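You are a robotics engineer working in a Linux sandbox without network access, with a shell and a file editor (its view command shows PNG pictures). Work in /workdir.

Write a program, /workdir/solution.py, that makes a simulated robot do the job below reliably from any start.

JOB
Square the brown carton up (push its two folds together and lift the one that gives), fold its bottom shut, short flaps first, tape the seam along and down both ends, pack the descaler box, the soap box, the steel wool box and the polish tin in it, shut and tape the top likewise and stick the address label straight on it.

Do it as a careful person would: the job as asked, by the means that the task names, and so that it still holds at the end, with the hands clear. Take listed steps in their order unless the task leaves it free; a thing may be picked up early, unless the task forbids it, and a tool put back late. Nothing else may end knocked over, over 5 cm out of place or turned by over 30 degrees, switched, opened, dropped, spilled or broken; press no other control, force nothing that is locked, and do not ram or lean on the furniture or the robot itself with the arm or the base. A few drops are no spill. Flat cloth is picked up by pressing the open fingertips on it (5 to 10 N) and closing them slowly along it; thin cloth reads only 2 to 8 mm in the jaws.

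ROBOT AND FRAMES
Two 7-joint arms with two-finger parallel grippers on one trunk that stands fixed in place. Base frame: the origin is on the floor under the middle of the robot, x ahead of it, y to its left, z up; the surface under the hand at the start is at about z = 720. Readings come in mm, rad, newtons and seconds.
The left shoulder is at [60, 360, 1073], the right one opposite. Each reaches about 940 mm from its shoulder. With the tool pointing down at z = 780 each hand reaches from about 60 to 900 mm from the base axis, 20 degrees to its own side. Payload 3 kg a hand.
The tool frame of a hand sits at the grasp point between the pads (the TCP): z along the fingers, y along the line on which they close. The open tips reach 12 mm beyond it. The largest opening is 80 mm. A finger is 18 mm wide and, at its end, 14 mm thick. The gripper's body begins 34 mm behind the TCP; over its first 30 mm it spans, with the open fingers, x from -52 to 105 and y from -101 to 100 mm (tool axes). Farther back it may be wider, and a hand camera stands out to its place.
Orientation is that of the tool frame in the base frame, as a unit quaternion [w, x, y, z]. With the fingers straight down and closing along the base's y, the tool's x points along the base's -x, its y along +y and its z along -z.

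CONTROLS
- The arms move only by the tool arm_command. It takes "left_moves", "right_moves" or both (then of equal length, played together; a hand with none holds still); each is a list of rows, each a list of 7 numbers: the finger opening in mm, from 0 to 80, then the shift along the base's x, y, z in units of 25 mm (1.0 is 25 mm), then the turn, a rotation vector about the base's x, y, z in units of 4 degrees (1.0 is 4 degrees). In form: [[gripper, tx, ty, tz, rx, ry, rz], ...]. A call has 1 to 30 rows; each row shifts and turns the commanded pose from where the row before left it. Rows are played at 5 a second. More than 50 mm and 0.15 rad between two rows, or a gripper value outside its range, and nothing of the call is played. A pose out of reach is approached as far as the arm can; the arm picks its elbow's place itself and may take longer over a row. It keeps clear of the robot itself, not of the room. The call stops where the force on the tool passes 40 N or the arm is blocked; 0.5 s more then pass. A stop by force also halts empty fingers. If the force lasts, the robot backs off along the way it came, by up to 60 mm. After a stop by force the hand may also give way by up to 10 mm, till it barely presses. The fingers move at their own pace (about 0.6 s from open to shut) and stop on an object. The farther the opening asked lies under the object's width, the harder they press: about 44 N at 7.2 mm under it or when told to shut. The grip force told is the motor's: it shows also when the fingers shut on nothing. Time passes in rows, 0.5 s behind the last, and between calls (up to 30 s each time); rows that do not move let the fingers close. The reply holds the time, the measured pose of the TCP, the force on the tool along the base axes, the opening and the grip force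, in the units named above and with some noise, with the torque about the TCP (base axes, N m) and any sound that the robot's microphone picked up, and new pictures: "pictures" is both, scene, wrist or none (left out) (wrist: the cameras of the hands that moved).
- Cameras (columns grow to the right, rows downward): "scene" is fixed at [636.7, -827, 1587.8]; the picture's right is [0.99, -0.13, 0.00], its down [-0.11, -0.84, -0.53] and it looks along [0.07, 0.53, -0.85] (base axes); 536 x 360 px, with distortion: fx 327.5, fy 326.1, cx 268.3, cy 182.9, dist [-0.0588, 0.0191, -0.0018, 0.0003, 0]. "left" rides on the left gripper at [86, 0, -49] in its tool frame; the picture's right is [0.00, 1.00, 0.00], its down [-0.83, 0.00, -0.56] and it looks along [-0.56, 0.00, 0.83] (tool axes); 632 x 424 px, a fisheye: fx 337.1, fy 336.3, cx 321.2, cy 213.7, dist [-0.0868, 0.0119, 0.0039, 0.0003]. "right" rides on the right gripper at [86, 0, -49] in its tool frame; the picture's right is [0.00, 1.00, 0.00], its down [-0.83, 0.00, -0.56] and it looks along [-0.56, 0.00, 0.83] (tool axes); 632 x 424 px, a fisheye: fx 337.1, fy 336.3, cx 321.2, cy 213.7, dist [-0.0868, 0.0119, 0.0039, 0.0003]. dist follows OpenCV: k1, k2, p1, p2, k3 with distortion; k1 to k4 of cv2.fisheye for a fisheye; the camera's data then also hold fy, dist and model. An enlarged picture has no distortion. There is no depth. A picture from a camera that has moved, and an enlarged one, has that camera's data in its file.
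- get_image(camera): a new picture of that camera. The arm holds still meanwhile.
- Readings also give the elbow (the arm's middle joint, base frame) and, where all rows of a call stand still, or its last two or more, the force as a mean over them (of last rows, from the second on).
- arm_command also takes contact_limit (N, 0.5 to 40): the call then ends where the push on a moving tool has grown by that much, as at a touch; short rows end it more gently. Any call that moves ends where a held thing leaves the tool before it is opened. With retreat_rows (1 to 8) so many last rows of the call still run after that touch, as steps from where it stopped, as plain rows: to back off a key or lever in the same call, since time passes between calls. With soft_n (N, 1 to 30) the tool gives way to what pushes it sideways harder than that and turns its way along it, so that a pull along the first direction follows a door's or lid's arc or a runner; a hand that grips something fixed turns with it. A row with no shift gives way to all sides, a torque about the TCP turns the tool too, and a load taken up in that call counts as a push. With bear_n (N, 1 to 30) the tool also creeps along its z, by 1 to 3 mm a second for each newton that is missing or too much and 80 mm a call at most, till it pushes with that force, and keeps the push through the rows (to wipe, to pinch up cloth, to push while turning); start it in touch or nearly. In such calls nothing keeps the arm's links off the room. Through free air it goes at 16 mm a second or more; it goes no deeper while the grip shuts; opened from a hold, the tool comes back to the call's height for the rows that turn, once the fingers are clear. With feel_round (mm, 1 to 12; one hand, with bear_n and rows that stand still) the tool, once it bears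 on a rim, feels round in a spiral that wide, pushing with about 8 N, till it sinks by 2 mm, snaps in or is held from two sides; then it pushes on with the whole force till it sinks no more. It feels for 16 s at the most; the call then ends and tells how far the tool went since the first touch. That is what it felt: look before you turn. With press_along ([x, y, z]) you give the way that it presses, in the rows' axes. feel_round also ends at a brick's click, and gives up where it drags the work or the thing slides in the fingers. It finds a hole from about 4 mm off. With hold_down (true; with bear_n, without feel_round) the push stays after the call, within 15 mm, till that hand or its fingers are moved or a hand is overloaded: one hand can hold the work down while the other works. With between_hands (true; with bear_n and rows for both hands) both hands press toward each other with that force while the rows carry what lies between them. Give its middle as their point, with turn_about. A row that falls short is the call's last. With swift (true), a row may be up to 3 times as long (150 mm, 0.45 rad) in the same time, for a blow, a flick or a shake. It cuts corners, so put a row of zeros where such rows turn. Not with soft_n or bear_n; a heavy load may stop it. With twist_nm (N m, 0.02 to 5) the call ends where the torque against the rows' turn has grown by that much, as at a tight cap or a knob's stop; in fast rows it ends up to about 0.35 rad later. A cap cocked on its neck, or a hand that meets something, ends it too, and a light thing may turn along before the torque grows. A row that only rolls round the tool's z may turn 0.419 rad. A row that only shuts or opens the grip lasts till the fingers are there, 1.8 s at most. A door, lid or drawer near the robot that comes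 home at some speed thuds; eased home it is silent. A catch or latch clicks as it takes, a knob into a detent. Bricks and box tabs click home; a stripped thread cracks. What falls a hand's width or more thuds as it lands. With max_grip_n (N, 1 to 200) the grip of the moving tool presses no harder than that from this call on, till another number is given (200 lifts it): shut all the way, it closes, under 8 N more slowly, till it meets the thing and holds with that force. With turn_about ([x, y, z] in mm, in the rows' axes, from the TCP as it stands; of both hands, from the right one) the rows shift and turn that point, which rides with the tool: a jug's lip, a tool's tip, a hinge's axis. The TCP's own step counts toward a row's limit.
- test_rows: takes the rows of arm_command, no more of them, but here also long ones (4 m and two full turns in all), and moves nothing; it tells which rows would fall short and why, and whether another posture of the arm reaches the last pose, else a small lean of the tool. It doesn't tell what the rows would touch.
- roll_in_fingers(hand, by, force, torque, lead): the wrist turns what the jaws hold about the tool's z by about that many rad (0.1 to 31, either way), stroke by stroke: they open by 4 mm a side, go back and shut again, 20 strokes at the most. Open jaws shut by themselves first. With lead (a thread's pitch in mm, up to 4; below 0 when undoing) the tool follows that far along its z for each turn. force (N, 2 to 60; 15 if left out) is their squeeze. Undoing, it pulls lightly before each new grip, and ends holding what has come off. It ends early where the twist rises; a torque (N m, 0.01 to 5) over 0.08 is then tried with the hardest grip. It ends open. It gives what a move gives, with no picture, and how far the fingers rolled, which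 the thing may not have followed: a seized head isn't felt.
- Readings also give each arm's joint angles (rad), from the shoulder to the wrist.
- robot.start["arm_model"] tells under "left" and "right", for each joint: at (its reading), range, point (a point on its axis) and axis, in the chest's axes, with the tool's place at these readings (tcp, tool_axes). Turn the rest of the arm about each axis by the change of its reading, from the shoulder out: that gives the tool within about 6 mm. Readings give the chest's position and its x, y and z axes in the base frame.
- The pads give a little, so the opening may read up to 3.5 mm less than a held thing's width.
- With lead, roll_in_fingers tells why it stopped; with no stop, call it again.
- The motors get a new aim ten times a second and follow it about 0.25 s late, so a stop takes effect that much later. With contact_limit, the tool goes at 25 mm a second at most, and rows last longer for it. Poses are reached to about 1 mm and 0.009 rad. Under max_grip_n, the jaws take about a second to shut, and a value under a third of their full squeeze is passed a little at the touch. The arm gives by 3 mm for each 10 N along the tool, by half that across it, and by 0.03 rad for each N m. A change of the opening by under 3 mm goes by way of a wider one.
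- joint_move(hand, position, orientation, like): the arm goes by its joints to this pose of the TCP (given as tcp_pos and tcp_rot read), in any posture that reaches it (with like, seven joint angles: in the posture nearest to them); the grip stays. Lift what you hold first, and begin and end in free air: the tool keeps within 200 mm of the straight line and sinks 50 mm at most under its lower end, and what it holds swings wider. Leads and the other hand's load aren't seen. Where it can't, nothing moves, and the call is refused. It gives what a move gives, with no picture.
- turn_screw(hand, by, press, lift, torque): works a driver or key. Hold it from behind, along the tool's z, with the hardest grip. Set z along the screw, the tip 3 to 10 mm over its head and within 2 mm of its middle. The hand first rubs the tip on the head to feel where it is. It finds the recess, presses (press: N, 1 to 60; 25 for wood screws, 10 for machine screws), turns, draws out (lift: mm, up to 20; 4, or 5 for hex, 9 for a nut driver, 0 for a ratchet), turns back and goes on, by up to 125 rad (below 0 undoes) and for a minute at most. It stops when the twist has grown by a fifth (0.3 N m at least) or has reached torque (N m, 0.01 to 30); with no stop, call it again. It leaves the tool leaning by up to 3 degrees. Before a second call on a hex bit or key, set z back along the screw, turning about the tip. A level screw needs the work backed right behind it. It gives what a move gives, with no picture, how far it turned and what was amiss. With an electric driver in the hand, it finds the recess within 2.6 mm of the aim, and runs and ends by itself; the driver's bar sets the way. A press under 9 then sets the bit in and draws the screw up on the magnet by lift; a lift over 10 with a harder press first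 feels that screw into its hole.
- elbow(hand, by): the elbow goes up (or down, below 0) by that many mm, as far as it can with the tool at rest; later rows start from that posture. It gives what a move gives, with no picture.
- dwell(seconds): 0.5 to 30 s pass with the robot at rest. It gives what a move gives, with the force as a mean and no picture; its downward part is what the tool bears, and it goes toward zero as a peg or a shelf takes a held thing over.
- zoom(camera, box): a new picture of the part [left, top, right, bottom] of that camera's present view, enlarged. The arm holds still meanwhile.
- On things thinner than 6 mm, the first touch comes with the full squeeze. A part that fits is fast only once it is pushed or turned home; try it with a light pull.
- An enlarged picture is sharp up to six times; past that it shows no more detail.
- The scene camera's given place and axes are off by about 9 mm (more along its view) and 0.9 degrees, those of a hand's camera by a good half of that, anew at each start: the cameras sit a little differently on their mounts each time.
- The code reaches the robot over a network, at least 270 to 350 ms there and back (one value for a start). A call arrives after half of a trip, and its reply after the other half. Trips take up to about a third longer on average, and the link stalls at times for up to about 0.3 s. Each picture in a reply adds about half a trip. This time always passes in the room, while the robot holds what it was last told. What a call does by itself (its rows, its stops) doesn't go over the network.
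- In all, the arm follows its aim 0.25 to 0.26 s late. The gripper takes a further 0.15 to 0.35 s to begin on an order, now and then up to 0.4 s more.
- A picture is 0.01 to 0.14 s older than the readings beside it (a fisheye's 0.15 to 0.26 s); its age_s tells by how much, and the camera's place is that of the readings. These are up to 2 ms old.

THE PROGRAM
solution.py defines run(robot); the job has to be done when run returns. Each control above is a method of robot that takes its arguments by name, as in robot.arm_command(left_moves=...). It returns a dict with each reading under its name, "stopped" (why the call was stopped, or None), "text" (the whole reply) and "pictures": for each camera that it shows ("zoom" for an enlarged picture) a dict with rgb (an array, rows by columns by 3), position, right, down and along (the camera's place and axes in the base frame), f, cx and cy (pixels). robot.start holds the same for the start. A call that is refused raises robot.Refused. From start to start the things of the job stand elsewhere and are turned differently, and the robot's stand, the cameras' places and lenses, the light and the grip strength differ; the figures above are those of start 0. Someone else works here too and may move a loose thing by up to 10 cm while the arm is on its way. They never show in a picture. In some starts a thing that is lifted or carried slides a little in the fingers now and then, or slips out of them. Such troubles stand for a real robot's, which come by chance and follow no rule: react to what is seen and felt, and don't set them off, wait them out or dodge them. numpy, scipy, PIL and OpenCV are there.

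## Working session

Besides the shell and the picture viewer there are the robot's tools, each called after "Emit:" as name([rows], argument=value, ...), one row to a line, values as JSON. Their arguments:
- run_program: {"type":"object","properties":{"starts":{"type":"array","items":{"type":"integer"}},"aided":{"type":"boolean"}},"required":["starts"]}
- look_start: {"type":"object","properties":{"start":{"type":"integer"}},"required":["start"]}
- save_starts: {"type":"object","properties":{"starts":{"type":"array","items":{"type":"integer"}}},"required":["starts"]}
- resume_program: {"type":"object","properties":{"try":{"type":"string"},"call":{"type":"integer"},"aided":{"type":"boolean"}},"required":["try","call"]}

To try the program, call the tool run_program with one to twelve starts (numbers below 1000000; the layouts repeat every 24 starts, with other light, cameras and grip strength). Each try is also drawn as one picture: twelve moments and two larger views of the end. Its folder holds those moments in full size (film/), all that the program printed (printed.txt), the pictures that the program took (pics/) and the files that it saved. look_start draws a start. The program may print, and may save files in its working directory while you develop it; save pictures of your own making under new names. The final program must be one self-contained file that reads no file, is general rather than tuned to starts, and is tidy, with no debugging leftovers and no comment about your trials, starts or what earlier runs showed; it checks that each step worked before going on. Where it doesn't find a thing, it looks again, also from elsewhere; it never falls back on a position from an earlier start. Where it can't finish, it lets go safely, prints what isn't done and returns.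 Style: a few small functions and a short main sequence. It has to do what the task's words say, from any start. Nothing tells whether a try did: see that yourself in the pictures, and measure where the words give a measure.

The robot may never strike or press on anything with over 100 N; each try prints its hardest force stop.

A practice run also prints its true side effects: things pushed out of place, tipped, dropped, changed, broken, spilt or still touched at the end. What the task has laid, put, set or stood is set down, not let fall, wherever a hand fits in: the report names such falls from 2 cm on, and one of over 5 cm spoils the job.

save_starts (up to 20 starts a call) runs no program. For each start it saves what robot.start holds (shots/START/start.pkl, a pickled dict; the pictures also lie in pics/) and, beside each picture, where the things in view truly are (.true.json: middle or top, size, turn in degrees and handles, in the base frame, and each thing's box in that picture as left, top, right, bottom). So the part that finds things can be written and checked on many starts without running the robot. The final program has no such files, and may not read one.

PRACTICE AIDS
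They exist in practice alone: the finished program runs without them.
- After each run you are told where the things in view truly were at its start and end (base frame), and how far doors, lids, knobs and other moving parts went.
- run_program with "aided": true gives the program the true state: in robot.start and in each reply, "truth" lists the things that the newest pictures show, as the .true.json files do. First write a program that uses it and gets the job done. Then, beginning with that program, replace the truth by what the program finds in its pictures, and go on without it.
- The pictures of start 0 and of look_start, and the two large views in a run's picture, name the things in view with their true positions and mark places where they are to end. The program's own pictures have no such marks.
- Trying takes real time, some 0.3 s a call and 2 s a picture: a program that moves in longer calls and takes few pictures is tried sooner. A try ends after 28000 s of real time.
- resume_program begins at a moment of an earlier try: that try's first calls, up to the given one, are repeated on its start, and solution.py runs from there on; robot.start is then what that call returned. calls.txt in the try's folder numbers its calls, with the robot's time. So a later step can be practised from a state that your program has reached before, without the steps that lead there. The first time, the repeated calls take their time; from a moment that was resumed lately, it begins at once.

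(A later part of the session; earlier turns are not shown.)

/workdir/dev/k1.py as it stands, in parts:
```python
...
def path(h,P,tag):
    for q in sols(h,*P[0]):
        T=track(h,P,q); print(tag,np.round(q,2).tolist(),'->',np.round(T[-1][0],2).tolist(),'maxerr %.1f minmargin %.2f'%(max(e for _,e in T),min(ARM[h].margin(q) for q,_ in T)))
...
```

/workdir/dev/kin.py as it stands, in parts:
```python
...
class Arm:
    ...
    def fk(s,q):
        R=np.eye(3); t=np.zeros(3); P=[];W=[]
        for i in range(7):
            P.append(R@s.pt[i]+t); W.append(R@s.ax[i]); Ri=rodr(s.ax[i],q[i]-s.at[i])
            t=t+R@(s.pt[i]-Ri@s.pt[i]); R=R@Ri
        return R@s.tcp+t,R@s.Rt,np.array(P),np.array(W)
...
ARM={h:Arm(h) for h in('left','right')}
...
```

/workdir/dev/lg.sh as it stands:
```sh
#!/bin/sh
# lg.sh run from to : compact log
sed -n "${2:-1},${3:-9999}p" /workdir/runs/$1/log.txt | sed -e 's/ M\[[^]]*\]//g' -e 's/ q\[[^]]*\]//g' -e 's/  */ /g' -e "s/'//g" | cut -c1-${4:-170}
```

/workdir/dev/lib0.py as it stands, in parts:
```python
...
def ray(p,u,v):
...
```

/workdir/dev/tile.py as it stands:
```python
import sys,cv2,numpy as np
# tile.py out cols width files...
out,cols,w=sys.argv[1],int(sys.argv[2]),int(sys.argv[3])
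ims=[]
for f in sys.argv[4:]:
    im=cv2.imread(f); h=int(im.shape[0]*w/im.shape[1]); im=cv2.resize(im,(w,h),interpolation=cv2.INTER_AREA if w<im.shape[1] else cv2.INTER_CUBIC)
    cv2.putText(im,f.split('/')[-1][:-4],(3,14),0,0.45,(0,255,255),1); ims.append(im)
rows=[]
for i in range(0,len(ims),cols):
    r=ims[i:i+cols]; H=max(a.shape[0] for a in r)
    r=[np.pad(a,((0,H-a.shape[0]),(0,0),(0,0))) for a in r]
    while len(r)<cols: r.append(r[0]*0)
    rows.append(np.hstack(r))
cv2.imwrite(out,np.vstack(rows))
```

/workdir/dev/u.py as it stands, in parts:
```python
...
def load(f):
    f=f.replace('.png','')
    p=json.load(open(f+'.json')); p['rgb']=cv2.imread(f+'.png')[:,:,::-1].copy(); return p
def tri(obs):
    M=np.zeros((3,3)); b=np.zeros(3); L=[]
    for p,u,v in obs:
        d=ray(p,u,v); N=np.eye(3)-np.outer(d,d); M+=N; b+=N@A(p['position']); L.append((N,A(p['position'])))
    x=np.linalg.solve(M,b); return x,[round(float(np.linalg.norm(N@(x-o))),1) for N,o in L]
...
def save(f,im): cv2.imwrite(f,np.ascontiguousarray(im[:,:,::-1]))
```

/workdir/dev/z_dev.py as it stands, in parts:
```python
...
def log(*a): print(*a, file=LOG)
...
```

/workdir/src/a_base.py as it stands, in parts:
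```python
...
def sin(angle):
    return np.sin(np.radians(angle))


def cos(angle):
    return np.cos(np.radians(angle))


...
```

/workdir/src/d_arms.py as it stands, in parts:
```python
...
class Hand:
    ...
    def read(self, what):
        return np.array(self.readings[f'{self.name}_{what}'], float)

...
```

```bash
cd /workdir; sed -n 108,186p src/f_flaps.py; for r in 123 137 126; do n=$(grep -n "===== 2" runs/079_start$r/log.txt | cut -d: -f1); echo $r; sh dev/lg.sh 079_start$r $((n-13)) $((n+3)) 200; done
```

```text
    right.follow([(position + 70 * Z, axes, 0), (position, axes, 0)])


def fold_long(box, places):
    """Folds long flaps down; places tells for each hand where along the seam it does so."""
    play({hand: [on_long(box, hand, x, 0, off) for off in (60, 25)] for hand, x in places.items()})
    play({hand: [on_long(box, hand, x, a) for a in range(-10, 91, 5)] for hand, x in places.items()}, tail=2, brushing=True)


def press_at(left, box, x, y, force=16):
    """Moves the left hand's fingers to a spot on the shut flaps and presses there."""
    left.shift(22 * Z, tail=1, brushing=True)
    left.move(box(x, y, 42), step=25, brushing=True)
    left.touch(-25 * Z)
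    left.bear(force, tail=6)


def lift_off(left):
    left.follow([(left.aim[0] + offset, None, 0) for offset in (vec(0, 0, 30), vec(0, 200, 150))], brushing=True)


def take_over(left, right, box, y):
    """Leaves both long flaps to the left hand, which presses on the seam."""
    right.bear(14, tail=6)
    press_at(left, box, -30, y)
    right.follow([(right.aim[0] + offset, None, 0) for offset in (vec(0, -10, 30), vec(0, -130, 110))])


def fold_shorts(left, right, room, leasts):
    """Folds the short flaps in; leasts lists them with the angle at which each has to stay."""
    box, angles = draw_in(right, room, *find_open(right, room.carton, UNFOLDED))
    for flap, least in leasts:
        box, angles = level_short(right, box, angles, flap, least)
    room.carton = draw_in(right, room, box, angles)[0]
    return True


def fold_together(left, right, box):
    right_beside(right, box, 15)
    left_beside(left, box, -15)
    fold_long(box, {left: -15, right: 15})
    take_over(left, right, box, 9)


def fold_in_turn(left, right, box):
    """The goods keep the far flap from being creased, so the right hand holds it till a long flap lies on it."""
    left_beside(left, box, -45)
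    axes = box.axes @ rot(X, 20) @ CAMERA_LEFT
    path = [box(135.5 - 58 * sin(a), -13, 58 * cos(a) + 4.75) - 12 * axes[:, 2] for a in range(45, 96, 7)]
    right.follow([(position, axes, 0) for position in [path[0] + 60 * Z] + path], tail=2, brushing=True)
    fold_long(box, {left: -45})
    left.bear(12, tail=6)
    right.follow([(right.aim[0] + offset, None, 0) for offset in (vec(0, -12, 40), vec(30, -42, 140))])
    right_beside(right, box, 40)
    fold_long(box, {right: 40})
    take_over(left, right, box, -1)


def fold_longs(left, right, room, fold):
    """Folds the long flaps down in a given way, and tells whether the left hand then holds them level."""
    box = room.carton
    with contextlib.suppress(Stopped):
        fold(left, right, box)
        if box.local(left.pose()[0])[2] < 27:
            return True
    right.withdraw()
    lift_off(left)
    room.carton = find_open(right, box, {FAR: 90, NEAR: 90, LEFT_FLAP: 50, RIGHT_FLAP: 50})[0]
    return False


def shut_bottom(left, right, room):
    attempt('the short flaps do not stay down', fold_shorts, left, right, room, ((FAR, 88), (NEAR, 88), (FAR, 88)))
    attempt('the long flaps do not lie down', fold_longs, left, right, room, fold_together)


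def shut_top(left, right, room):
    attempt('the short flaps do not stay down', fold_shorts, left, right, room, ((NEAR, 88), (FAR, 35)))
    attempt('the long flaps do not lie down', fold_longs, left, right, room, fold_in_turn)
123
120 300s fold_together/right_beside:874 r[648,-487,1106] F[-1,0,-1] g0.1 
121 304s fold_together/right_beside:875 r[646,-480,984] F[0,0,1] g0.1 
122 306s fold_together/left_beside:868 l[479,262,1082] F[0,2,0] g0.2 
123 309s fold_together/left_beside:869 J l[607,-55,1105] F[0,0,1] g0.2 
124 311s fold_together/fold_long:880 l[609,-189,984] F[0,0,1] g0.2 r[645,-445,984] F[-1,1,1] g0.1 
125 317s fold_together/fold_long:881 l[613,-288,927] F[2,-1,5] g0.2 r[643,-351,929] F[-1,1,6] g0.1 
126 319s fold_together/take_over:898 B r[643,-351,923] F[-3,1,16] g0.1 
127 320s take_over/press_at:886 l[612,-286,947] F[1,2,1] g0.2 
128 321s take_over/press_at:887 l[598,-308,946] F[0,3,1] g0.2 
129 324s take_over/press_at:888 l[597,-309,924] F[0,0,3] g0.2 touch 
130 326s take_over/press_at:889 B l[598,-309,923] F[-3,-1,16] g0.2 
131 329s fold_together/take_over:900 r[643,-482,1026] F[1,1,0] g0.1 
 state ([631.0, -407.0, 856.0], 3.0, 90) {frontB: 53, backB: 90, rightB: 92, leftB: 93, backwall: 92} []
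===== 2 tape the bottom after call 132
133 335s tape_seam/find_shut:1072 r[627,-318,1136] F[0,-2,0] g79.6 
 shut (629.0,-319.8/3.0 s0.46) ([631.0, -407.0, 856.0], 3.0, 90) {backB: 90, leftB: 93, frontB: 53, backwall: 92, rightB: 92}
 ERR(-0.2,0.7/0.0)
137
115 292s fold_together/right_beside:874 r[657,-480,1107] F[-1,0,0] g0.2 
116 296s fold_together/right_beside:875 r[656,-471,986] F[0,0,0] g0.2 
117 298s fold_together/left_beside:868 l[482,260,1080] F[-1,-1,0] g0.0 
118 300s fold_together/left_beside:869 J l[615,-45,1105] F[0,1,0] g0.0 
119 302s fold_together/fold_long:880 l[615,-179,983] F[-1,-1,0] g0.0 r[654,-437,986] F[0,0,1] g0.2 
120 308s fold_together/fold_long:881 l[620,-278,926] F[1,-1,5] g0.0 r[654,-342,931] F[2,1,5] g0.2 
121 310s fold_together/take_over:898 B r[653,-343,923] F[-1,1,13] g0.2 
122 312s take_over/press_at:886 l[619,-276,946] F[2,0,2] g0.0 
123 313s take_over/press_at:887 l[605,-298,945] F[1,2,2] g0.0 
124 315s take_over/press_at:888 l[606,-299,923] F[0,1,4] g0.0 
125 317s take_over/press_at:889 B l[605,-300,923] F[-3,1,17] g0.0 
126 319s fold_together/take_over:900 r[649,-472,1026] F[0,1,0] g0.2 
 state ([638.0, -399.0, 856.0], 2.0, 90) {frontB: 53, backB: 90, rightB: 92, leftB: 94, backwall: 92} []
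===== 2 tape the bottom after call 127
128 326s tape_seam/find_shut:1072 r[634,-307,1137] F[1,-1,0] g79.9 
 shut (636.8,-312.6/2.2 s0.43) ([638.0, -399.0, 856.0], 2.0, 90) {backB: 90, leftB: 94, frontB: 53, backwall: 92, rightB: 92}
 ERR(-1.5,-0.2/0.2)
126
105 273s fold_together/right_beside:874 r[636,-483,1104] F[1,0,-1] g0.0 
106 277s fold_together/right_beside:875 r[636,-477,981] F[0,0,0] g0.0 
107 279s fold_together/left_beside:868 l[482,262,1079] F[1,0,-1] g0.0 
108 282s fold_together/left_beside:869 J l[600,-51,1106] F[0,0,0] g0.0 
109 284s fold_together/fold_long:880 l[600,-187,986] F[0,0,1] g0.0 r[634,-442,982] F[0,1,0] g0.0 
110 289s fold_together/fold_long:881 l[604,-284,926] F[-1,0,5] g0.0 r[632,-348,928] F[1,1,6] g0.0 
111 292s fold_together/take_over:898 B r[632,-348,923] F[-2,1,13] g0.0 
112 293s take_over/press_at:886 l[605,-283,947] F[1,1,2] g0.0 
113 294s take_over/press_at:887 l[589,-304,947] F[0,3,1] g0.0 
114 296s take_over/press_at:888 l[590,-305,924] F[2,0,3] g0.0 touch 
115 299s take_over/press_at:889 B l[590,-305,922] F[-4,0,16] g0.0 
116 301s fold_together/take_over:900 r[630,-476,1022] F[0,0,0] g0.0 
 state ([619.0, -403.0, 856.0], 2.0, 90) {backB: 90, frontB: 83, rightB: 93, leftB: 94, backwall: 92} []
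===== 2 tape the bottom after call 117
118 307s tape_seam/find_shut:1072 r[618,-314,1136] F[1,0,1] g79.7 
 shut (619.4,-317.8/2.0 s0.51) ([619.0, -403.0, 856.0], 2.0, 90) {backB: 90, leftB: 94, frontB: 83, backwall: 92, rightB: 93}
 ERR(0.1,-1.4/0.0)
```

```bash
cd /workdir; sed -n 88,108p src/f_flaps.py; cat > dev/t_over.py <<'E'
import re,glob,numpy as np
out=[]
for f in sorted(glob.glob('/workdir/runs/0[5-9]*/log.txt')):
    L=open(f).read().split('\n')
    for i,l in enumerate(L):
        if 'take_over/press_at' in l and ' B ' in l and i+2<len(L) and 'state' in L[i+2]:
            p=np.array(eval(re.search(r' l(\[.*?\])',l).group(1)),float); F=re.search(r'F(\[.*?\])',l).group(1)
            m=re.search(r'\((\[.*?\]), ([-\d.]+), \d+\) (\{.*?\})',L[i+2])
            if not m: continue
            c,yaw,A=np.array(eval(m.group(1))),float(m.group(2)),eval(m.group(3)); top=c[2]<800
            a=np.radians(yaw); d=p-c; y=-np.sin(a)*d[0]+np.cos(a)*d[1]+(86.5 if top else -86.5)
            k='T' if top else 'B'
            out.append((k,round(y,1),'left',A.get(('front' if top else 'back')+k),'right',A.get(('back' if top else 'front')+k),p[2],F,yaw,f[14:26]))
for o in sorted(out,key=lambda o:o[:2]): print(*o)
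E
python3 dev/t_over.py
```

```text
def on_long(box, hand, x, angle, off=0):
    """The pose in which a hand's shut fingers lie on the outside of the long flap on its side."""
    radius, tilt = (78, 50) if hand.side > 0 else (72, 45)
    inward = -hand.side * Y
    fingers, camera = inward * sin(tilt) - Z * cos(tilt), hand.side * (inward * cos(tilt) + Z * sin(tilt))
    up, out = inward * sin(angle) + Z * cos(angle), Z * sin(angle) - inward * cos(angle)
    corner = 9 if angle + tilt < 90 else -9
    point = vec(x, 0, 3.5) - 86.5 * inward + (radius - 9 + corner) * up + (1.75 + off) * out
    return box(*(point - 12 * fingers - corner * hand.side * camera)), box.axes @ tool(fingers, camera), 0


def left_beside(left, box, x):
    position, axes, _ = on_long(box, left, x, 0, 60)
    left.move(gap=0)
    left.jump(position + vec(0, 100, 120), axes, [0.48, 0.75, 0.32, 1.46, 1.08, 0.57, 1.4])


def right_beside(right, box, x):
    position, axes, _ = on_long(box, right, x, 0, 60)
    right.move(box(x, -170, 200), box.axes @ DOWN, 0)
    right.follow([(position + 70 * Z, axes, 0), (position, axes, 0)])
B -10.0 left 82 right 90 923.0 [0,-5,7] 1.0 070_start74/
B -7.2 left 84 right 90 923.0 [-2,-4,12] 4.0 070_start85/
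B -6.9 left 84 right 90 923.0 [0,-8,10] 3.0 070_start86/
B -6.0 left 85 right 90 923.0 [0,-6,10] 3.0 063_start16/
B -5.7 left 85 right 90 922.0 [-2,-5,15] 5.0 066_start34/
B -4.9 left 85 right 90 923.0 [1,-6,8] 3.0 062_start3/l
B -4.9 left 85 right 90 923.0 [4,-8,7] 3.0 065_start53/
B -4.9 left 85 right 90 923.0 [1,-8,6] 3.0 066_start31/
B -4.8 left 85 right 90 923.0 [1,-6,10] 3.0 070_start87/
B -4.3 left 85 right 90 923.0 [1,-4,10] 4.0 058_start0/l
B -3.9 left 86 right 90 922.0 [0,-9,11] 3.0 057_start17/
B -3.9 left 85 right 90 923.0 [1,-7,7] 3.0 058_start12/
B -3.9 left 85 right 90 923.0 [0,-7,10] 3.0 063_start12/
B -3.5 left 86 right 90 924.0 [3,-6,3] 2.0 062_start12/
B -3.0 left 86 right 90 923.0 [0,-4,13] 1.0 057_start9/l
B -2.8 left 86 right 90 923.0 [3,-6,8] 5.0 057_start0/l
B -2.5 left 87 right 90 923.0 [-1,-5,10] 2.0 056_start21/
B -2.5 left 87 right 90 922.0 [0,-6,10] 2.0 063_start8/l
B -2.5 left 86 right 90 923.0 [1,-8,10] 4.0 064_start28/
B -2.4 left 86 right 90 923.0 [-3,-6,15] 2.0 065_start59/
B -1.8 left 86 right 90 923.0 [-2,-5,11] 3.0 062_start9/l
B -1.8 left 86 right 90 923.0 [-2,-5,13] 5.0 066_start30/
B -1.5 left 87 right 90 923.0 [-1,-5,15] 2.0 065_start52/
B -1.4 left 87 right 90 923.0 [0,-4,12] 2.0 064_start29/
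B -1.3 left 87 right 90 923.0 [-1,-4,10] 4.0 066_start25/
B 0.0 left 88 right 90 923.0 [-4,-5,15] 1.0 064_start41/
B 1.0 left 88 right 90 923.0 [1,-6,10] 3.0 056_start0/l
B 1.1 left 88 right 90 923.0 [0,-4,15] 3.0 065_start65/
B 1.7 left 88 right 90 923.0 [0,-4,9] 4.0 058_start3/l
B 2.1 left 89 right 90 923.0 [-1,-4,15] 3.0 062_start4/l
B 7.0 left 90 right 87 923.0 [-5,1,17] 3.0 074_start116
B 7.0 left 90 right 87 923.0 [-4,2,17] 3.0 079_start124
B 8.0 left 90 right 87 923.0 [-4,2,16] 1.0 074_start115
B 8.5 left 90 right 86 923.0 [-2,1,17] 2.0 074_start120
B 8.7 left 90 right 85 923.0 [-3,0,16] 4.0 079_start128
B 9.0 left 90 right 86 922.0 [-4,1,16] -1.0 079_start132
B 9.5 left 90 right 85 922.0 [-2,-1,16] 2.0 079_start131
B 10.0 left 90 right 85 923.0 [-3,1,15] 3.0 074_start117
B 11.0 left 90 right 84 923.0 [-2,0,17] 3.0 079_start129
B 11.1 left 90 right 85 923.0 [-3,1,15] 3.0 079_start122
B 11.7 left 90 right 84 923.0 [-1,0,16] 4.0 074_start114
B 12.5 left 90 right 83 922.0 [-4,0,16] 2.0 079_start126
B 13.1 left 90 right 53 923.0 [-3,-1,16] 3.0 079_start123
B 13.3 left 90 right 82 923.0 [-4,1,16] 5.0 079_start127
B 13.6 left 90 right 53 923.0 [-3,1,17] 2.0 079_start137
T -1.7 left 87 right 90 839.0 [-5,-1,15] -4.0 070_start85/
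T -1.6 left 87 right 90 839.0 [-3,-2,16] -2.0 070_start87/
T -0.6 left 88 right 90 839.0 [-3,0,16] -4.0 074_start117
T -0.1 left 88 right 90 839.0 [-2,-3,14] -3.0 074_start115
T 0.0 left 88 right 90 839.0 [-6,0,16] 1.0 074_start120
T 1.5 left 89 right 90 839.0 [-5,-1,15] -2.0 074_start116
T 1.5 left 89 right 90 838.0 [-3,-1,17] -2.0 079_start128
T 2.0 left 90 right 90 838.0 [-6,1,16] -3.0 074_start114
T 2.5 left 89 right 90 838.0 [-4,-1,16] 0.0 070_start86/
T 2.9 left 90 right 90 838.0 [-5,0,15] -3.0 066_start25/
T 3.2 left 90 right 90 838.0 [-5,-1,16] -4.0 065_start53/
T 3.3 left 90 right 90 838.0 [-1,-2,15] -4.0 065_start65/
T 3.8 left 90 right 90 838.0 [-1,0,16] -3.0 079_start132
T 5.0 left 90 right 89 839.0 [-4,3,16] 3.0 079_start131
T 5.9 left 90 right 88 839.0 [-4,3,16] -3.0 062_start9/l
T 6.0 left 90 right 88 839.0 [-4,3,17] 1.0 065_start59/
T 6.4 left 90 right 87 838.0 [-5,1,16] -4.0 063_start8/l
T 7.0 left 90 right 87 839.0 [-4,3,16] -1.0 079_start126
T 7.2 left 90 right 86 839.0 [-3,2,17] -1.0 063_start12/
T 7.5 left 90 right 87 838.0 [-2,2,17] -2.0 063_start16/
T 7.5 left 90 right 86 839.0 [-1,2,16] 0.0 065_start52/
T 7.9 left 90 right 86 838.0 [-4,2,16] -3.0 062_start12/
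T 8.0 left 90 right 86 839.0 [-1,2,15] -1.0 062_start3/l
T 8.5 left 90 right 85 839.0 [-4,2,15] -2.0 066_start34/
T 9.0 left 90 right 85 839.0 [-3,2,16] -3.0 066_start30/
```

```bash
cd /workdir; for r in 057_start0 062_start3 065_start52 066_start25 070_start85; do echo $r; grep -A4 "^def take_over" runs/$r/solution.py | grep press_at;  grep "    take_over(" runs/$r/solution.py; grep -A5 "^def press_at" runs/$r/solution.py | tail -4; done; for r in 127 129 126; do n=$(grep -n "===== 3" runs/079_start$r/log.txt | cut -d: -f1); echo $r; sed -n "$((n-3)),$((n+9))p" runs/079_start$r/log.txt | cut -c1-330| grep -v press_at; done
```

```text
057_start0
    press_at(left, box, -30, 3)
    take_over(left, right, box)
    take_over(left, right, box)
    left.shift(22 * Z, tail=1, brushing=True)
    left.move(box(x, y, 42), step=25, brushing=True)
    left.touch(-25 * Z)
    left.bear(force, tail=6)
062_start3
    press_at(left, box, -30, 3)
    take_over(left, right, box)
    take_over(left, right, box)
    left.shift(22 * Z, tail=1, brushing=True)
    left.move(box(x, y, 42), step=25, brushing=True)
    left.touch(-25 * Z)
    left.bear(force, tail=6)
065_start52
    press_at(left, box, -30, 3)
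        take_over(left, right, box)
    left.shift(22 * Z, tail=1, brushing=True)
    left.move(box(x, y, 42), step=25, brushing=True)
    left.touch(-25 * Z)
    left.bear(force, tail=6)
066_start25
    press_at(left, box, -30, 3)
        take_over(left, right, box)
    left.shift(22 * Z, tail=1, brushing=True)
    left.move(box(x, y, 42), step=25, brushing=True)
    left.touch(-25 * Z)
    left.bear(force, tail=6)
070_start85
    press_at(left, box, -30, -2)
        take_over(left, right, box)
    left.shift(22 * Z, tail=1, brushing=True)
    left.move(box(x, y, 42), step=25, brushing=True)
    left.touch(-25 * Z)
    left.bear(force, tail=6)
127
177 442s tape_seam/find_shut:1072  r[634,-318,1144] F[1,0,0] M[-0.0,0.0,-0.0] g79.8  
   shut (634.8,-317.6/5.0 s0.67) ([640.0, -405.0, 856.0], 5.0, 90) {'backB': 90, 'frontB': 90, 'rightB': 92, 'leftB': 94, 'backwall': 92}
       ERR(-1.1,0.9/0.0)
===== 3 turn the carton over after call 179
180 446s turn_over/pinch_leg:1127  r[622,-683,1001] F[0,0,0] M[-0.0,0.0,0.0] g32.4  
185 460s turn_over/pinch_leg:1129 J r[560,-680,950] F[-1,0,0] M[0.0,-0.0,0.0] g32.4 q[-1.9,0.8,1.1,2.3,1.9,0.8,0.1]  
186 462s turn_over/pinch_leg:1130  r[472,-464,784] F[0,0,0] M[0.0,-0.0,-0.0] g32.4 q[-1.8,1.2,0.8,2.6,2.0,1.0,-0.6] STOP row 10 (right hand): the arm was blocked; the commanded pose is now the measured one TXT ['the right forearm leant on something, up to 18 N']
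187 465s back_off/withdraw:414  r[472,-464,784] F[1,0,1] M[-0.0,0.0,-0.0] g44.5 q[-1.8,1.2,0.8,2.6,2.0,1.0,-0.6]  TXT ['the right forearm leant on something, up to 9 N']
188 466s back_off/withdraw:416  r[468,-462,784] F[0,0,-1] M[0.0,0.0,0.0] g44.5 q[-1.8,1.1,0.8,2.6,2.0,1.0,-0.6] STOP row 2 (right hand): the arm was blocked; the commanded pose is now the measured one TXT ['the right forearm leant on something, up to 21 N']
129
168 420s tape_seam/find_shut:1072  r[634,-314,1144] F[0,0,1] M[0.0,0.0,0.0] g80.0  
   shut (633.2,-313.2/3.2 s0.65) ([635.0, -400.0, 856.0], 3.0, 90) {'frontB': 90, 'backB': 90, 'rightB': 91, 'leftB': 94, 'backwall': 92}
       ERR(-0.6,0.2/0.2)
===== 3 turn the carton over after call 170
171 425s turn_over/pinch_leg:1127  r[619,-678,1000] F[-1,0,0] M[0.0,-0.0,0.0] g32.2  
176 438s turn_over/pinch_leg:1129 J r[560,-680,950] F[0,0,0] M[0.0,-0.0,-0.0] g32.2 q[-1.9,0.8,1.1,2.3,2.0,0.8,0.1]  
177 442s turn_over/pinch_leg:1130  r[467,-465,786] F[1,0,0] M[0.0,-0.0,0.0] g32.2 q[-1.7,1.1,0.7,2.6,2.0,1.1,-0.6] STOP row 10 (right hand): the arm was blocked; the commanded pose is now the measured one TXT ['the right forearm leant on something, up to 28 N']
178 444s back_off/withdraw:414  r[467,-465,786] F[0,1,0] M[-0.0,-0.0,-0.0] g44.1  
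179 445s back_off/withdraw:416  r[422,-468,785] F[0,1,0] M[0.0,0.0,0.0] g44.1  
126
168 418s tape_seam/find_shut:1072  r[623,-314,1145] F[0,-1,0] M[-0.0,0.0,0.0] g80.0  
   shut (622.4,-314.4/2.5 s0.69) ([623.0, -400.0, 856.0], 2.0, 90) {'frontB': 90, 'backB': 90, 'rightB': 93, 'leftB': 94, 'backwall': 92}
       ERR(-0.9,-1.0/0.5)
===== 3 turn the carton over after call 170
171 422s turn_over/pinch_leg:1127  r[621,-684,996] F[0,0,1] M[-0.0,0.0,0.0] g32.2  
176 435s turn_over/pinch_leg:1129 J r[559,-680,950] F[0,0,0] M[0.1,0.0,-0.0] g32.2 q[-1.9,0.7,1.1,2.3,2.0,0.8,0.0]  
177 438s turn_over/pinch_leg:1130  r[478,-406,743] F[0,0,0] M[-0.0,0.0,-0.0] g32.2  
178 441s turn_over/pinch_leg:1131  r[518,-406,744] F[-6,-1,0] M[0.0,-0.1,0.1] g32.1  
179 443s turn_over/pinch_leg:1132  r[520,-405,744] F[-3,1,0] M[0.2,-0.0,0.2] g3.3  
```

View /workdir/runs/079_start127/film.png

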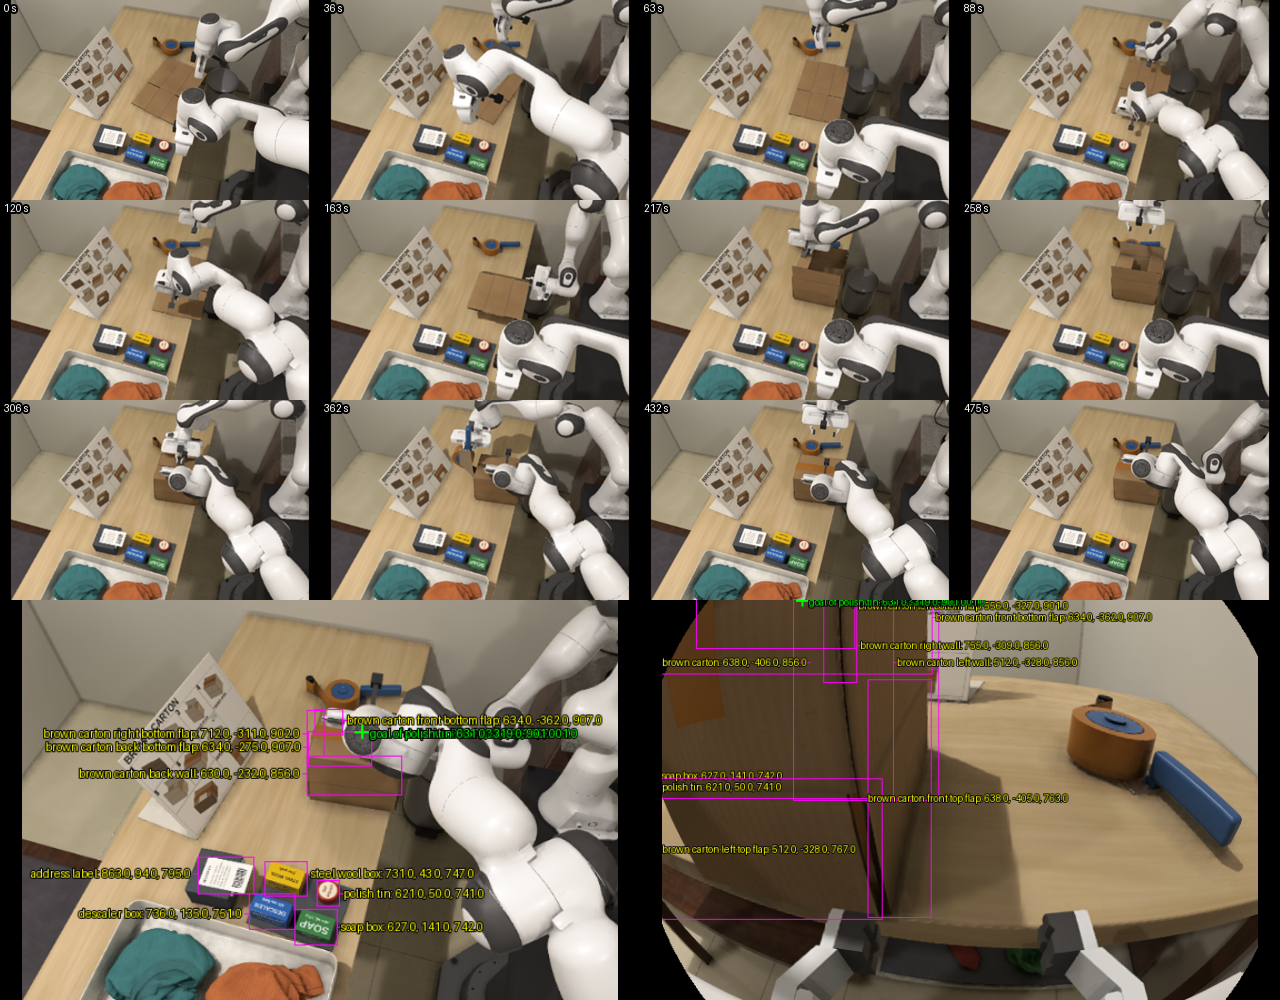

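```bash
cd /workdir; ls runs/079_start127/pics | grep png | head -24 | tr '\n' ' '; cat dev/u.py | head -50; cat dev/kin.py; p=$(ls runs/079_start127/pics/*right.png | sed -n '4p;6p;'); q=$(ls runs/079_start127/pics/*right.png | tail -1); python3 dev/tile.py /tmp/a.png 2 632 $p $q $(ls runs/079_start127/pics/*scene.png | tail -1)
```

```text
000_left.png 000_right.png 000_scene.png 002_left.png 002_right.png 003_left.png 003_right.png 005_left.png 005_right.png 006_left.png 006_right.png 008_left.png 008_right.png 011_right.png 013_right.png 016_left.png 018_left.png 021_left.png 023_left.png 034_right.png 044_right.png 068_right.png 085_left.png 087_scene.png import sys,json; sys.path.insert(0,'/workdir/dev')
from lib0 import *
def load(f):
    f=f.replace('.png','')
    p=json.load(open(f+'.json')); p['rgb']=cv2.imread(f+'.png')[:,:,::-1].copy(); return p
def tri(obs):
    M=np.zeros((3,3)); b=np.zeros(3); L=[]
    for p,u,v in obs:
        d=ray(p,u,v); N=np.eye(3)-np.outer(d,d); M+=N; b+=N@A(p['position']); L.append((N,A(p['position'])))
    x=np.linalg.solve(M,b); return x,[round(float(np.linalg.norm(N@(x-o))),1) for N,o in L]
def ortho(p,o,ex,ey,w,h,s=1):
    "picture of the plane through o; columns along ex, rows along ey; w,h mm; s px/mm"
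    u,v=np.meshgrid(np.arange(int(w*s))/s-w/2,np.arange(int(h*s))/s-h/2)
    P=A(o)+u[...,None]*A(ex)+v[...,None]*A(ey); q=proj(p,P).astype(np.float32)
    return cv2.remap(p['rgb'],q[...,0],q[...,1],cv2.INTER_CUBIC)
def save(f,im): cv2.imwrite(f,np.ascontiguousarray(im[:,:,::-1]))
import sys,pickle; sys.path.insert(0,'/workdir/dev')
from lib0 import *
_s=pickle.load(open('/workdir/shots/0/start.pkl','rb'))
def rodr(a,t):
    K=np.array([[0,-a[2],a[1]],[a[2],0,-a[0]],[-a[1],a[0],0]]); return np.eye(3)+np.sin(t)*K+(1-np.cos(t))*K@K
class Arm:
    def __init__(s,h):
        m=_s['arm_model'][h]; s.h=h; s.at=A(m['at']); s.lo,s.hi=A(m['range']).T; s.pt=A(m['point'])+A(0,0,1073); s.ax=[unit(a) for a in m['axis']]
        s.tcp=A(m['tcp'])+A(0,0,1073); s.Rt=A(m['tool_axes']).T
    def fk(s,q):
        R=np.eye(3); t=np.zeros(3); P=[];W=[]
        for i in range(7):
            P.append(R@s.pt[i]+t); W.append(R@s.ax[i]); Ri=rodr(s.ax[i],q[i]-s.at[i])
            t=t+R@(s.pt[i]-Ri@s.pt[i]); R=R@Ri
        return R@s.tcp+t,R@s.Rt,np.array(P),np.array(W)
    def ik(s,p,R,q0=None,it=80):
        q=(s.at if q0 is None else A(q0)).copy(); mid=(s.lo+s.hi)/2; half=(s.hi-s.lo)/2
        for k in range(it):
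            x,Rx,P,W=s.fk(q); e=np.r_[(A(p)-x)/300,Rot.from_matrix(R@Rx.T).as_rotvec()]
            if np.abs(e).max()<1e-3 and k>8: break
            J=np.vstack([np.cross(W,x-P).T/300,W.T]); w=np.ones(7)
            for _ in range(2):
                Jw=J*w; Ji=Jw.T@np.linalg.inv(Jw@Jw.T+1e-3*np.eye(6)); g=-0.15*((q-mid)/half)**7*(k<it-15)
                dq=w*(Ji@e+(np.eye(7)-Ji@Jw)@g); w=np.where(((q<=s.lo)&(dq<0))|((q>=s.hi)&(dq>0)),0,w)
            q=np.clip(q+dq*min(1,0.3/max(np.abs(dq).max(),1e-9)),s.lo,s.hi)
        x,Rx,P,W=s.fk(q)
        return q,np.linalg.norm(A(p)-x)+300*np.linalg.norm(Rot.from_matrix(R@Rx.T).as_rotvec())
    def any(s,p,R,n=8):
        rng=np.random.default_rng(0); best=(None,1e9)
        for i in range(n):
            q0=s.at+(rng.normal(size=7)*A(.4,.3,.6,.3,1.2,.8,1.2) if i else 0); q,e=s.ik(p,R,np.clip(q0,s.lo,s.hi))
            if e<best[1]: best=(q,e)
            if e<2: break
        return best
    def margin(s,q): return np.minimum(q-s.lo,s.hi-q).min()
ARM={h:Arm(h) for h in('left','right')}
from scipy.optimize import least_squares
def _solve(s,p,R,q0,w=0.02,near=0):
    mid=(s.lo+s.hi)/2; half=(s.hi-s.lo)/2; q0=np.clip(q0,s.lo+1e-3,s.hi-1e-3)
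    def f(q):
        x,Rx,P,W=s.fk(q); return np.r_[(x-A(p))/300,Rot.from_matrix(Rx@R.T).as_rotvec(),w*((q-mid)/half)**5*0.3,near*(q-q0)]
    def j(q):
        x,Rx,P,W=s.fk(q); return np.vstack([np.cross(W,x-P).T/300,W.T,np.diag(w*1.5*((q-mid)/half)**4/half),near*np.eye(7)])
    r=least_squares(f,q0,j,bounds=(s.lo,s.hi),max_nfev=60); e=r.fun
    return r.x,300*(np.linalg.norm(e[:3])+np.linalg.norm(e[3:6]))
def sols(h,p,R,n=12):
    s=ARM[h]; rng=np.random.default_rng(0); out=[]
    for i in range(n):
        q0=s.at+(rng.normal(size=7)*A(.5,.3,.8,.3,1.5,.8,1.5) if i else 0); q,e=_solve(s,p,R,q0)
        if e<3 and all(np.abs(q-o).max()>.7 for o in out): out.append(q)
    return out
def track(h,poses,q):
    out=[]
    for p,R in poses:
        q,e=_solve(ARM[h],p,R,q,near=0.004); out.append((q,e))
    return out
def ps(h,p,R,tag=''):
    S=sols(h,p,R); print(tag,h,A(p),'NONE' if not S else '')
    for q in S: print('     ',np.round(q,2).tolist(),'margin %.2f'%ARM[h].margin(q),'elbow',ARM[h].fk(q)[2][3])
```

View /tmp/a.png

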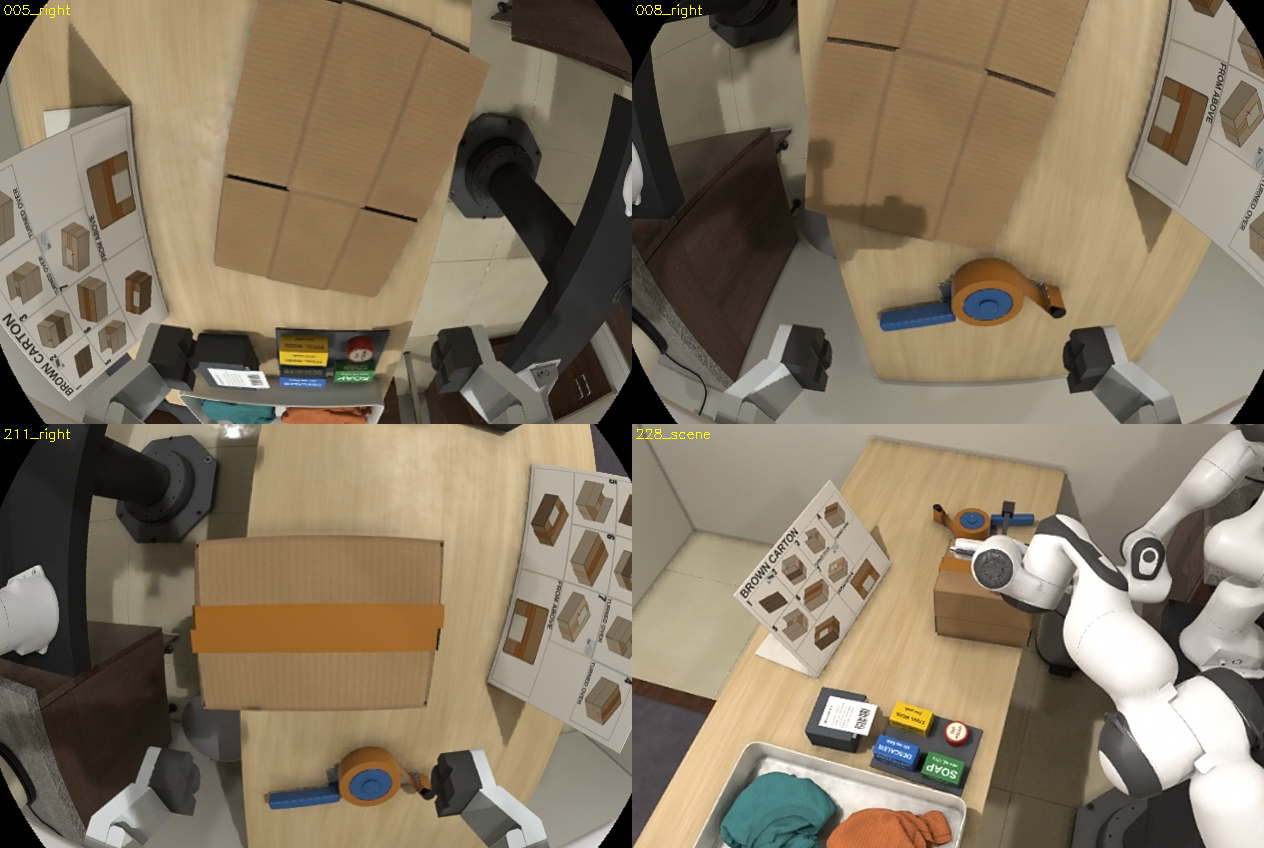

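```bash
cd /workdir; cat > /tmp/c.py <<'E'
import sys; sys.path.insert(0,'/workdir/dev')
from u import *
from kin import *
np.set_printoptions(precision=0,suppress=True)
a=load('runs/079_start127/pics/008_right'); b=load('runs/079_start127/pics/211_right'); c=load('runs/079_start127/pics/228_scene'); d=load('runs/079_start127/pics/005_right')
def at(p,u,v,z): r=ray(p,u,v); o=A(p['position']); return o+r*(z-o[2])/r[2]
print('foot',tri([(a,143,130),(d,512,38)]), at(a,143,130,100), at(a,165,240,100))
for z in (850,900,950): print(z,at(b,38,266,z),at(b,70,350,z),at(b,5,256,z),at(a,5,265,z),at(a,90,365,z), at(c,590,68,z))
for q in ([-1.8,1.15,0.8,2.6,2.0,1.0,-0.6],[-1.7,1.1,0.7,2.6,2.0,1.1,-0.6],[-1.9,0.8,1.1,2.3,1.9,0.8,0.1]):
    x,R,P,W=ARM['right'].fk(A(q)); print(x,'elbow',P[3],'w',P[4],P[5],P[6])
print(ARM['right'].lo*100,ARM['right'].hi*100)
E
python3 /tmp/c.py; grep -h "pinch_leg:11[23]\|pinch_leg:" runs/06[2-9]*/log.txt runs/07*/log.txt | grep -c leant; for f in runs/06[2-9]*/log.txt runs/07*/log.txt; do grep -q "===== 3" $f && echo $f $(grep -B3 "===== 3" $f | grep "  shut" | cut -c1-38) $(grep -A1 "pinch_leg.* J " $f | sed -n 2p | grep -o "r\[[^]]*\]"); done; sed -n 190,247p src/e_square.py
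```

```text
foot (array([ 148., -526.,  220.]), [1.4, 1.4]) [  74. -564.  100.] [   42. -1053.   100.]
850 [ 139. -488.  850.] [ 165. -670.  850.] [   2. -492.  850.] [ 106. -528.  850.] [ 169. -832.  850.] [-245. -870.  850.]
900 [ 205. -456.  900.] [ 227. -613.  900.] [  86. -459.  900.] [ 226. -471.  900.] [ 276. -713.  900.] [-210. -801.  900.]
950 [ 271. -425.  950.] [ 290. -557.  950.] [ 171. -427.  950.] [ 346. -414.  950.] [ 383. -595.  950.] [-175. -733.  950.]
[ 479. -471.  793.] elbow [  47. -677. 1150.] w [ 276. -541.  862.] [ 276. -541.  862.] [ 380. -480.  792.]
[ 467. -468.  774.] elbow [  73. -675. 1160.] w [ 265. -536.  847.] [ 265. -536.  847.] [ 367. -477.  774.]
[ 554. -677.  935.] elbow [  48. -623. 1266.] w [ 346. -692. 1020.] [ 346. -692. 1020.] [ 454. -688.  933.]
[-286. -173. -286.   10. -286.  -58. -365.] [286. 173. 286. 304. 286. 312. 208.]
3
runs/062_start12/log.txt shut (637.6,-308.2/2.9 s0.65) ([639 r[494,-402,743]
runs/062_start3/log.txt shut (636.0,-304.6/3.3 s0.58) ([638 r[494,-400,743]
runs/062_start9/log.txt shut (646.2,-308.4/3.8 s0.67) ([649 r[505,-404,743]
runs/063_start12/log.txt shut (637.8,-305.6/3.0 s0.65) ([640 r[496,-399,744]
runs/063_start16/log.txt shut (636.8,-307.8/3.1 s0.65) ([638 r[496,-400,744]
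runs/063_start8/log.txt shut (633.5,-310.5/1.9 s0.44) ([635 r[490,-401,744]
runs/064_start41/log.txt shut (641.4,-307.0/0.7 s0.66) ([640 r[497,-395,743]
runs/065_start52/log.txt shut (639.4,-313.0/2.4 s0.67) ([640 r[496,-405,742]
runs/065_start53/log.txt shut (639.6,-309.4/2.8 s0.65) ([641 r[498,-402,742]
runs/065_start59/log.txt shut (641.0,-315.9/2.2 s0.62) ([642 r[497,-407,744]
runs/065_start65/log.txt shut (642.6,-311.2/2.8 s0.68) ([644 r[500,-404,745]
runs/066_start25/log.txt shut (640.6,-314.6/3.9 s0.63) ([644 r[499,-414,744]
runs/066_start30/log.txt shut (635.6,-310.2/4.6 s0.58) ([640 r[497,-408,744]
runs/066_start34/log.txt shut (635.8,-310.8/4.9 s0.65) ([641 r[496,-410,744]
runs/070_start85/log.txt shut (631.6,-313.6/4.6 s0.66) ([636 r[490,-411,744]
runs/070_start86/log.txt shut (635.4,-309.4/3.5 s0.63) ([638 r[494,-407,744]
runs/070_start87/log.txt shut (640.4,-318.4/3.4 s0.65) ([643 r[499,-414,743]
runs/074_start114/log.txt shut (640.4,-314.4/4.1 s0.67) ([643 r[500,-410,744]
runs/074_start115/log.txt shut (639.2,-306.8/1.9 s0.67) ([639 r[494,-398,744]
runs/074_start116/log.txt shut (636.8,-304.0/2.8 s0.67) ([638 r[492,-397,745]
runs/074_start117/log.txt shut (629.4,-311.8/3.0 s0.62) ([631 r[486,-406,744]
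runs/074_start120/log.txt shut (638.8,-336.4/2.5 s0.66) ([639 r[495,-429,743]
runs/079_start124/log.txt shut (642.8,-312.2/2.7 s0.64) ([643 r[498,-403,746]
runs/079_start126/log.txt shut (622.4,-314.4/2.5 s0.69) ([623 r[478,-406,743]
runs/079_start127/log.txt shut (634.8,-317.6/5.0 s0.67) ([640 r[472,-464,784]
runs/079_start128/log.txt shut (625.8,-315.0/4.3 s0.69) ([631 r[485,-414,744]
runs/079_start129/log.txt shut (633.2,-313.2/3.2 s0.65) ([635 r[467,-465,786]
runs/079_start131/log.txt shut (634.8,-314.7/2.3 s0.60) ([635 r[491,-406,742]
runs/079_start132/log.txt shut (628.8,-312.4/-0.3 s0.61) ([62 r[479,-398,744]
    right.jump(position + 150 * Z, axes, [-1.85, 0.7, 1.05, 2.91, 2.36, 1.22, 0.77])
    right.move(position, axes, tail=2)
    right.move(*pinch(rise, gap=16), step=12)
    if not right.grip(1.5, 5):
        raise Stopped('the flap was not caught')
    right.follow([pinch(a, (0, np.interp(a, (20, 90), (0, -50)))) for a in np.linspace(rise, 133, 26)])
    right.wait(16)
    right.follow([pinch(a, (0, -50)) for a in np.linspace(133, 89, 10)])
    right.move(*pinch(89, (45, -80)), step=15)
    right.release(25)
    right.follow([(right.aim[0] + offset, None, 25) for offset in (vec(-45, 0, 0), vec(-60, 0, 60))])
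    return Place(*carton(45, -80, 0)[:2], carton.yaw)


def make_square(left, right, room):
    """Opens the carton if it is still flat, and rolls it square if it has opened."""
    if room.rise is None:
        room.carton, room.rise = find_flat(right, room.carton, 60, 8, (2, 12, 22, 37, 52, 67, 82))
    if room.rise < 30:
        draw_near(right, room)
    carton, rise, room.rise = room.carton, room.rise, None
    if rise < 10:
        open_flat(left, right, carton)
        carton, rise = find_flat(right, Place(*carton(0, -25, 0)[:2], carton.yaw), 30, 6, range(2, 33, 5))
    room.carton = roll_square(right, carton, rise) if rise > 10 else carton
    return rise > 10


def find_lying(left, guess):
    poses = [overhead(x, guess.origin[1] + dy, 1100, -90, -10) for x, dy in ((600, 330), (540, 280), (640, 400))]
    carton = seek(left, 'the squared carton', lying_carton(0), guess, 15, 6, 0.3, poses)
    park(left)
    return carton


def stand_up(left, right, room):
    """Takes the lying carton by its upper long flap and stands it on its top flaps."""
    carton, goal = find_lying(left, room.carton), room.workplace(BOTTOM_UP)
    fingers = rot(Z, 30) @ carton.axes[:, 0]
    grasp, axes = carton(-123, 0, 175), tool(fingers, np.cross(Z, fingers))
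    right.jump(grasp - 60 * fingers, axes, [-0.6, 0.3, 0.1, 2.7, 2.1, 1.5, -1.5])
    right.move(gap=40, tail=1)
    right.move(grasp, axes, step=15)
    if not right.grip(1.5, 5):
        raise Stopped('the flap was not caught')
    start, end = grasp + vec(10, 0, 50), goal(8, 85, 1003 - BOTTOM_UP)
    right.follow([(start + (end - start) * t + Z * 60 * sin(180 * t), rot(Z, 90 * t) @ rot(Y, 90 * t) @ rot(Z, -carton.yaw * t) @ axes, 0)
                  for t in np.linspace(0, 1, 22)], tail=2)
    right.touch(-40 * Z)
    right.release(30)
    right.shift(120 * Z)
    room.carton = goal
    return True


def square_up(left, right, room):
    attempt('the carton does not open', make_square, left, right, room, tries=4)
    attempt('the carton was not stood up', stand_up, left, right, room)
```

```bash
cd /workdir; python3 - <<'E'
import glob,json,os
for r in ('065_start53','079_start126','079_start131','074_start114','079_start129'):
    fs=sorted(glob.glob(f'runs/{r}/pics/*_right.json'))
    print(r,len(fs),[(os.path.basename(f)[:3],[round(x) for x in json.load(open(f))['position']]) for f in fs[-4:]])
E
python3 dev/tile.py /tmp/a.png 2 632 $(ls runs/079_start126/pics/*right.png | tail -3 | head -2) $(ls runs/079_start131/pics/*right.png | tail -3 | head -2)
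```

```text
065_start53 0 []
079_start126 58 [('490', [632, -244, 1093]), ('494', [417, -233, 997]), ('496', [627, -245, 1118]), ('498', [869, -283, 976])]
079_start131 63 [('519', [632, -236, 1093]), ('523', [425, -246, 998]), ('525', [638, -233, 1118]), ('527', [872, -265, 977])]
074_start114 60 [('504', [647, -234, 1094]), ('508', [429, -222, 997]), ('510', [646, -231, 1117]), ('512', [877, -282, 977])]
079_start129 21 [('176', [529, -365, 1178]), ('194', [628, -251, 1220]), ('199', [551, -534, 1148]), ('201', [631, -250, 1218])]
```

View /tmp/a.png

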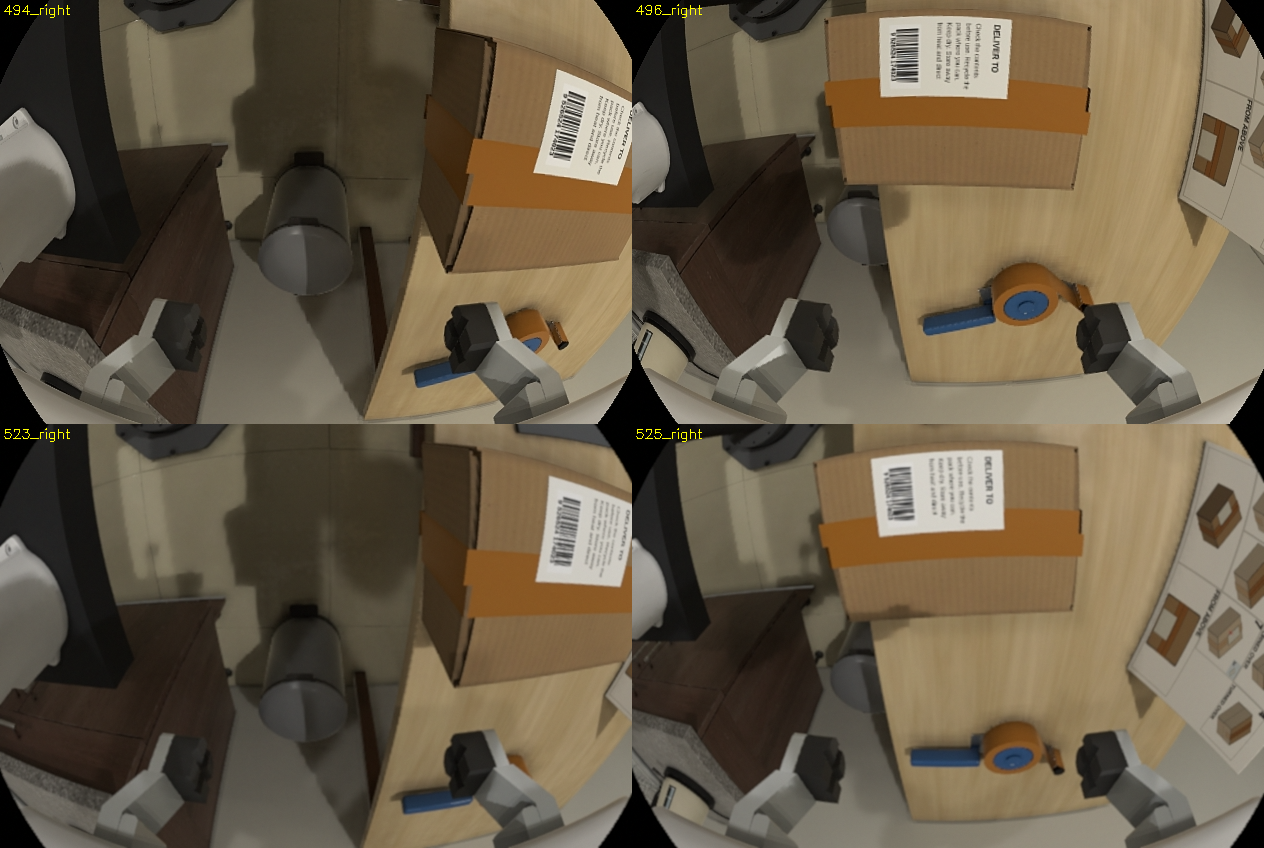

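```bash
cd /workdir; cat > /tmp/c.py <<'E'
import sys; sys.path.insert(0,'/workdir/dev')
from u import *
np.set_printoptions(precision=0,suppress=True)
a=load('runs/079_start126/pics/494_right'); b=load('runs/079_start126/pics/496_right'); c=load('runs/079_start127/pics/211_right')
import cv2
def crop(p,u,v): return cv2.resize((np.clip(p['rgb'][v-60:v+60,max(u-60,0):max(u-60,0)+120]/255.,0,1)**.6*255).astype(np.uint8),None,fx=4,fy=4,interpolation=cv2.INTER_CUBIC)
save('/tmp/a.png',np.hstack([crop(a,80,345),crop(b,40,280),crop(c,40,290)]))
E
python3 /tmp/c.py
```

```text
(no output)
```

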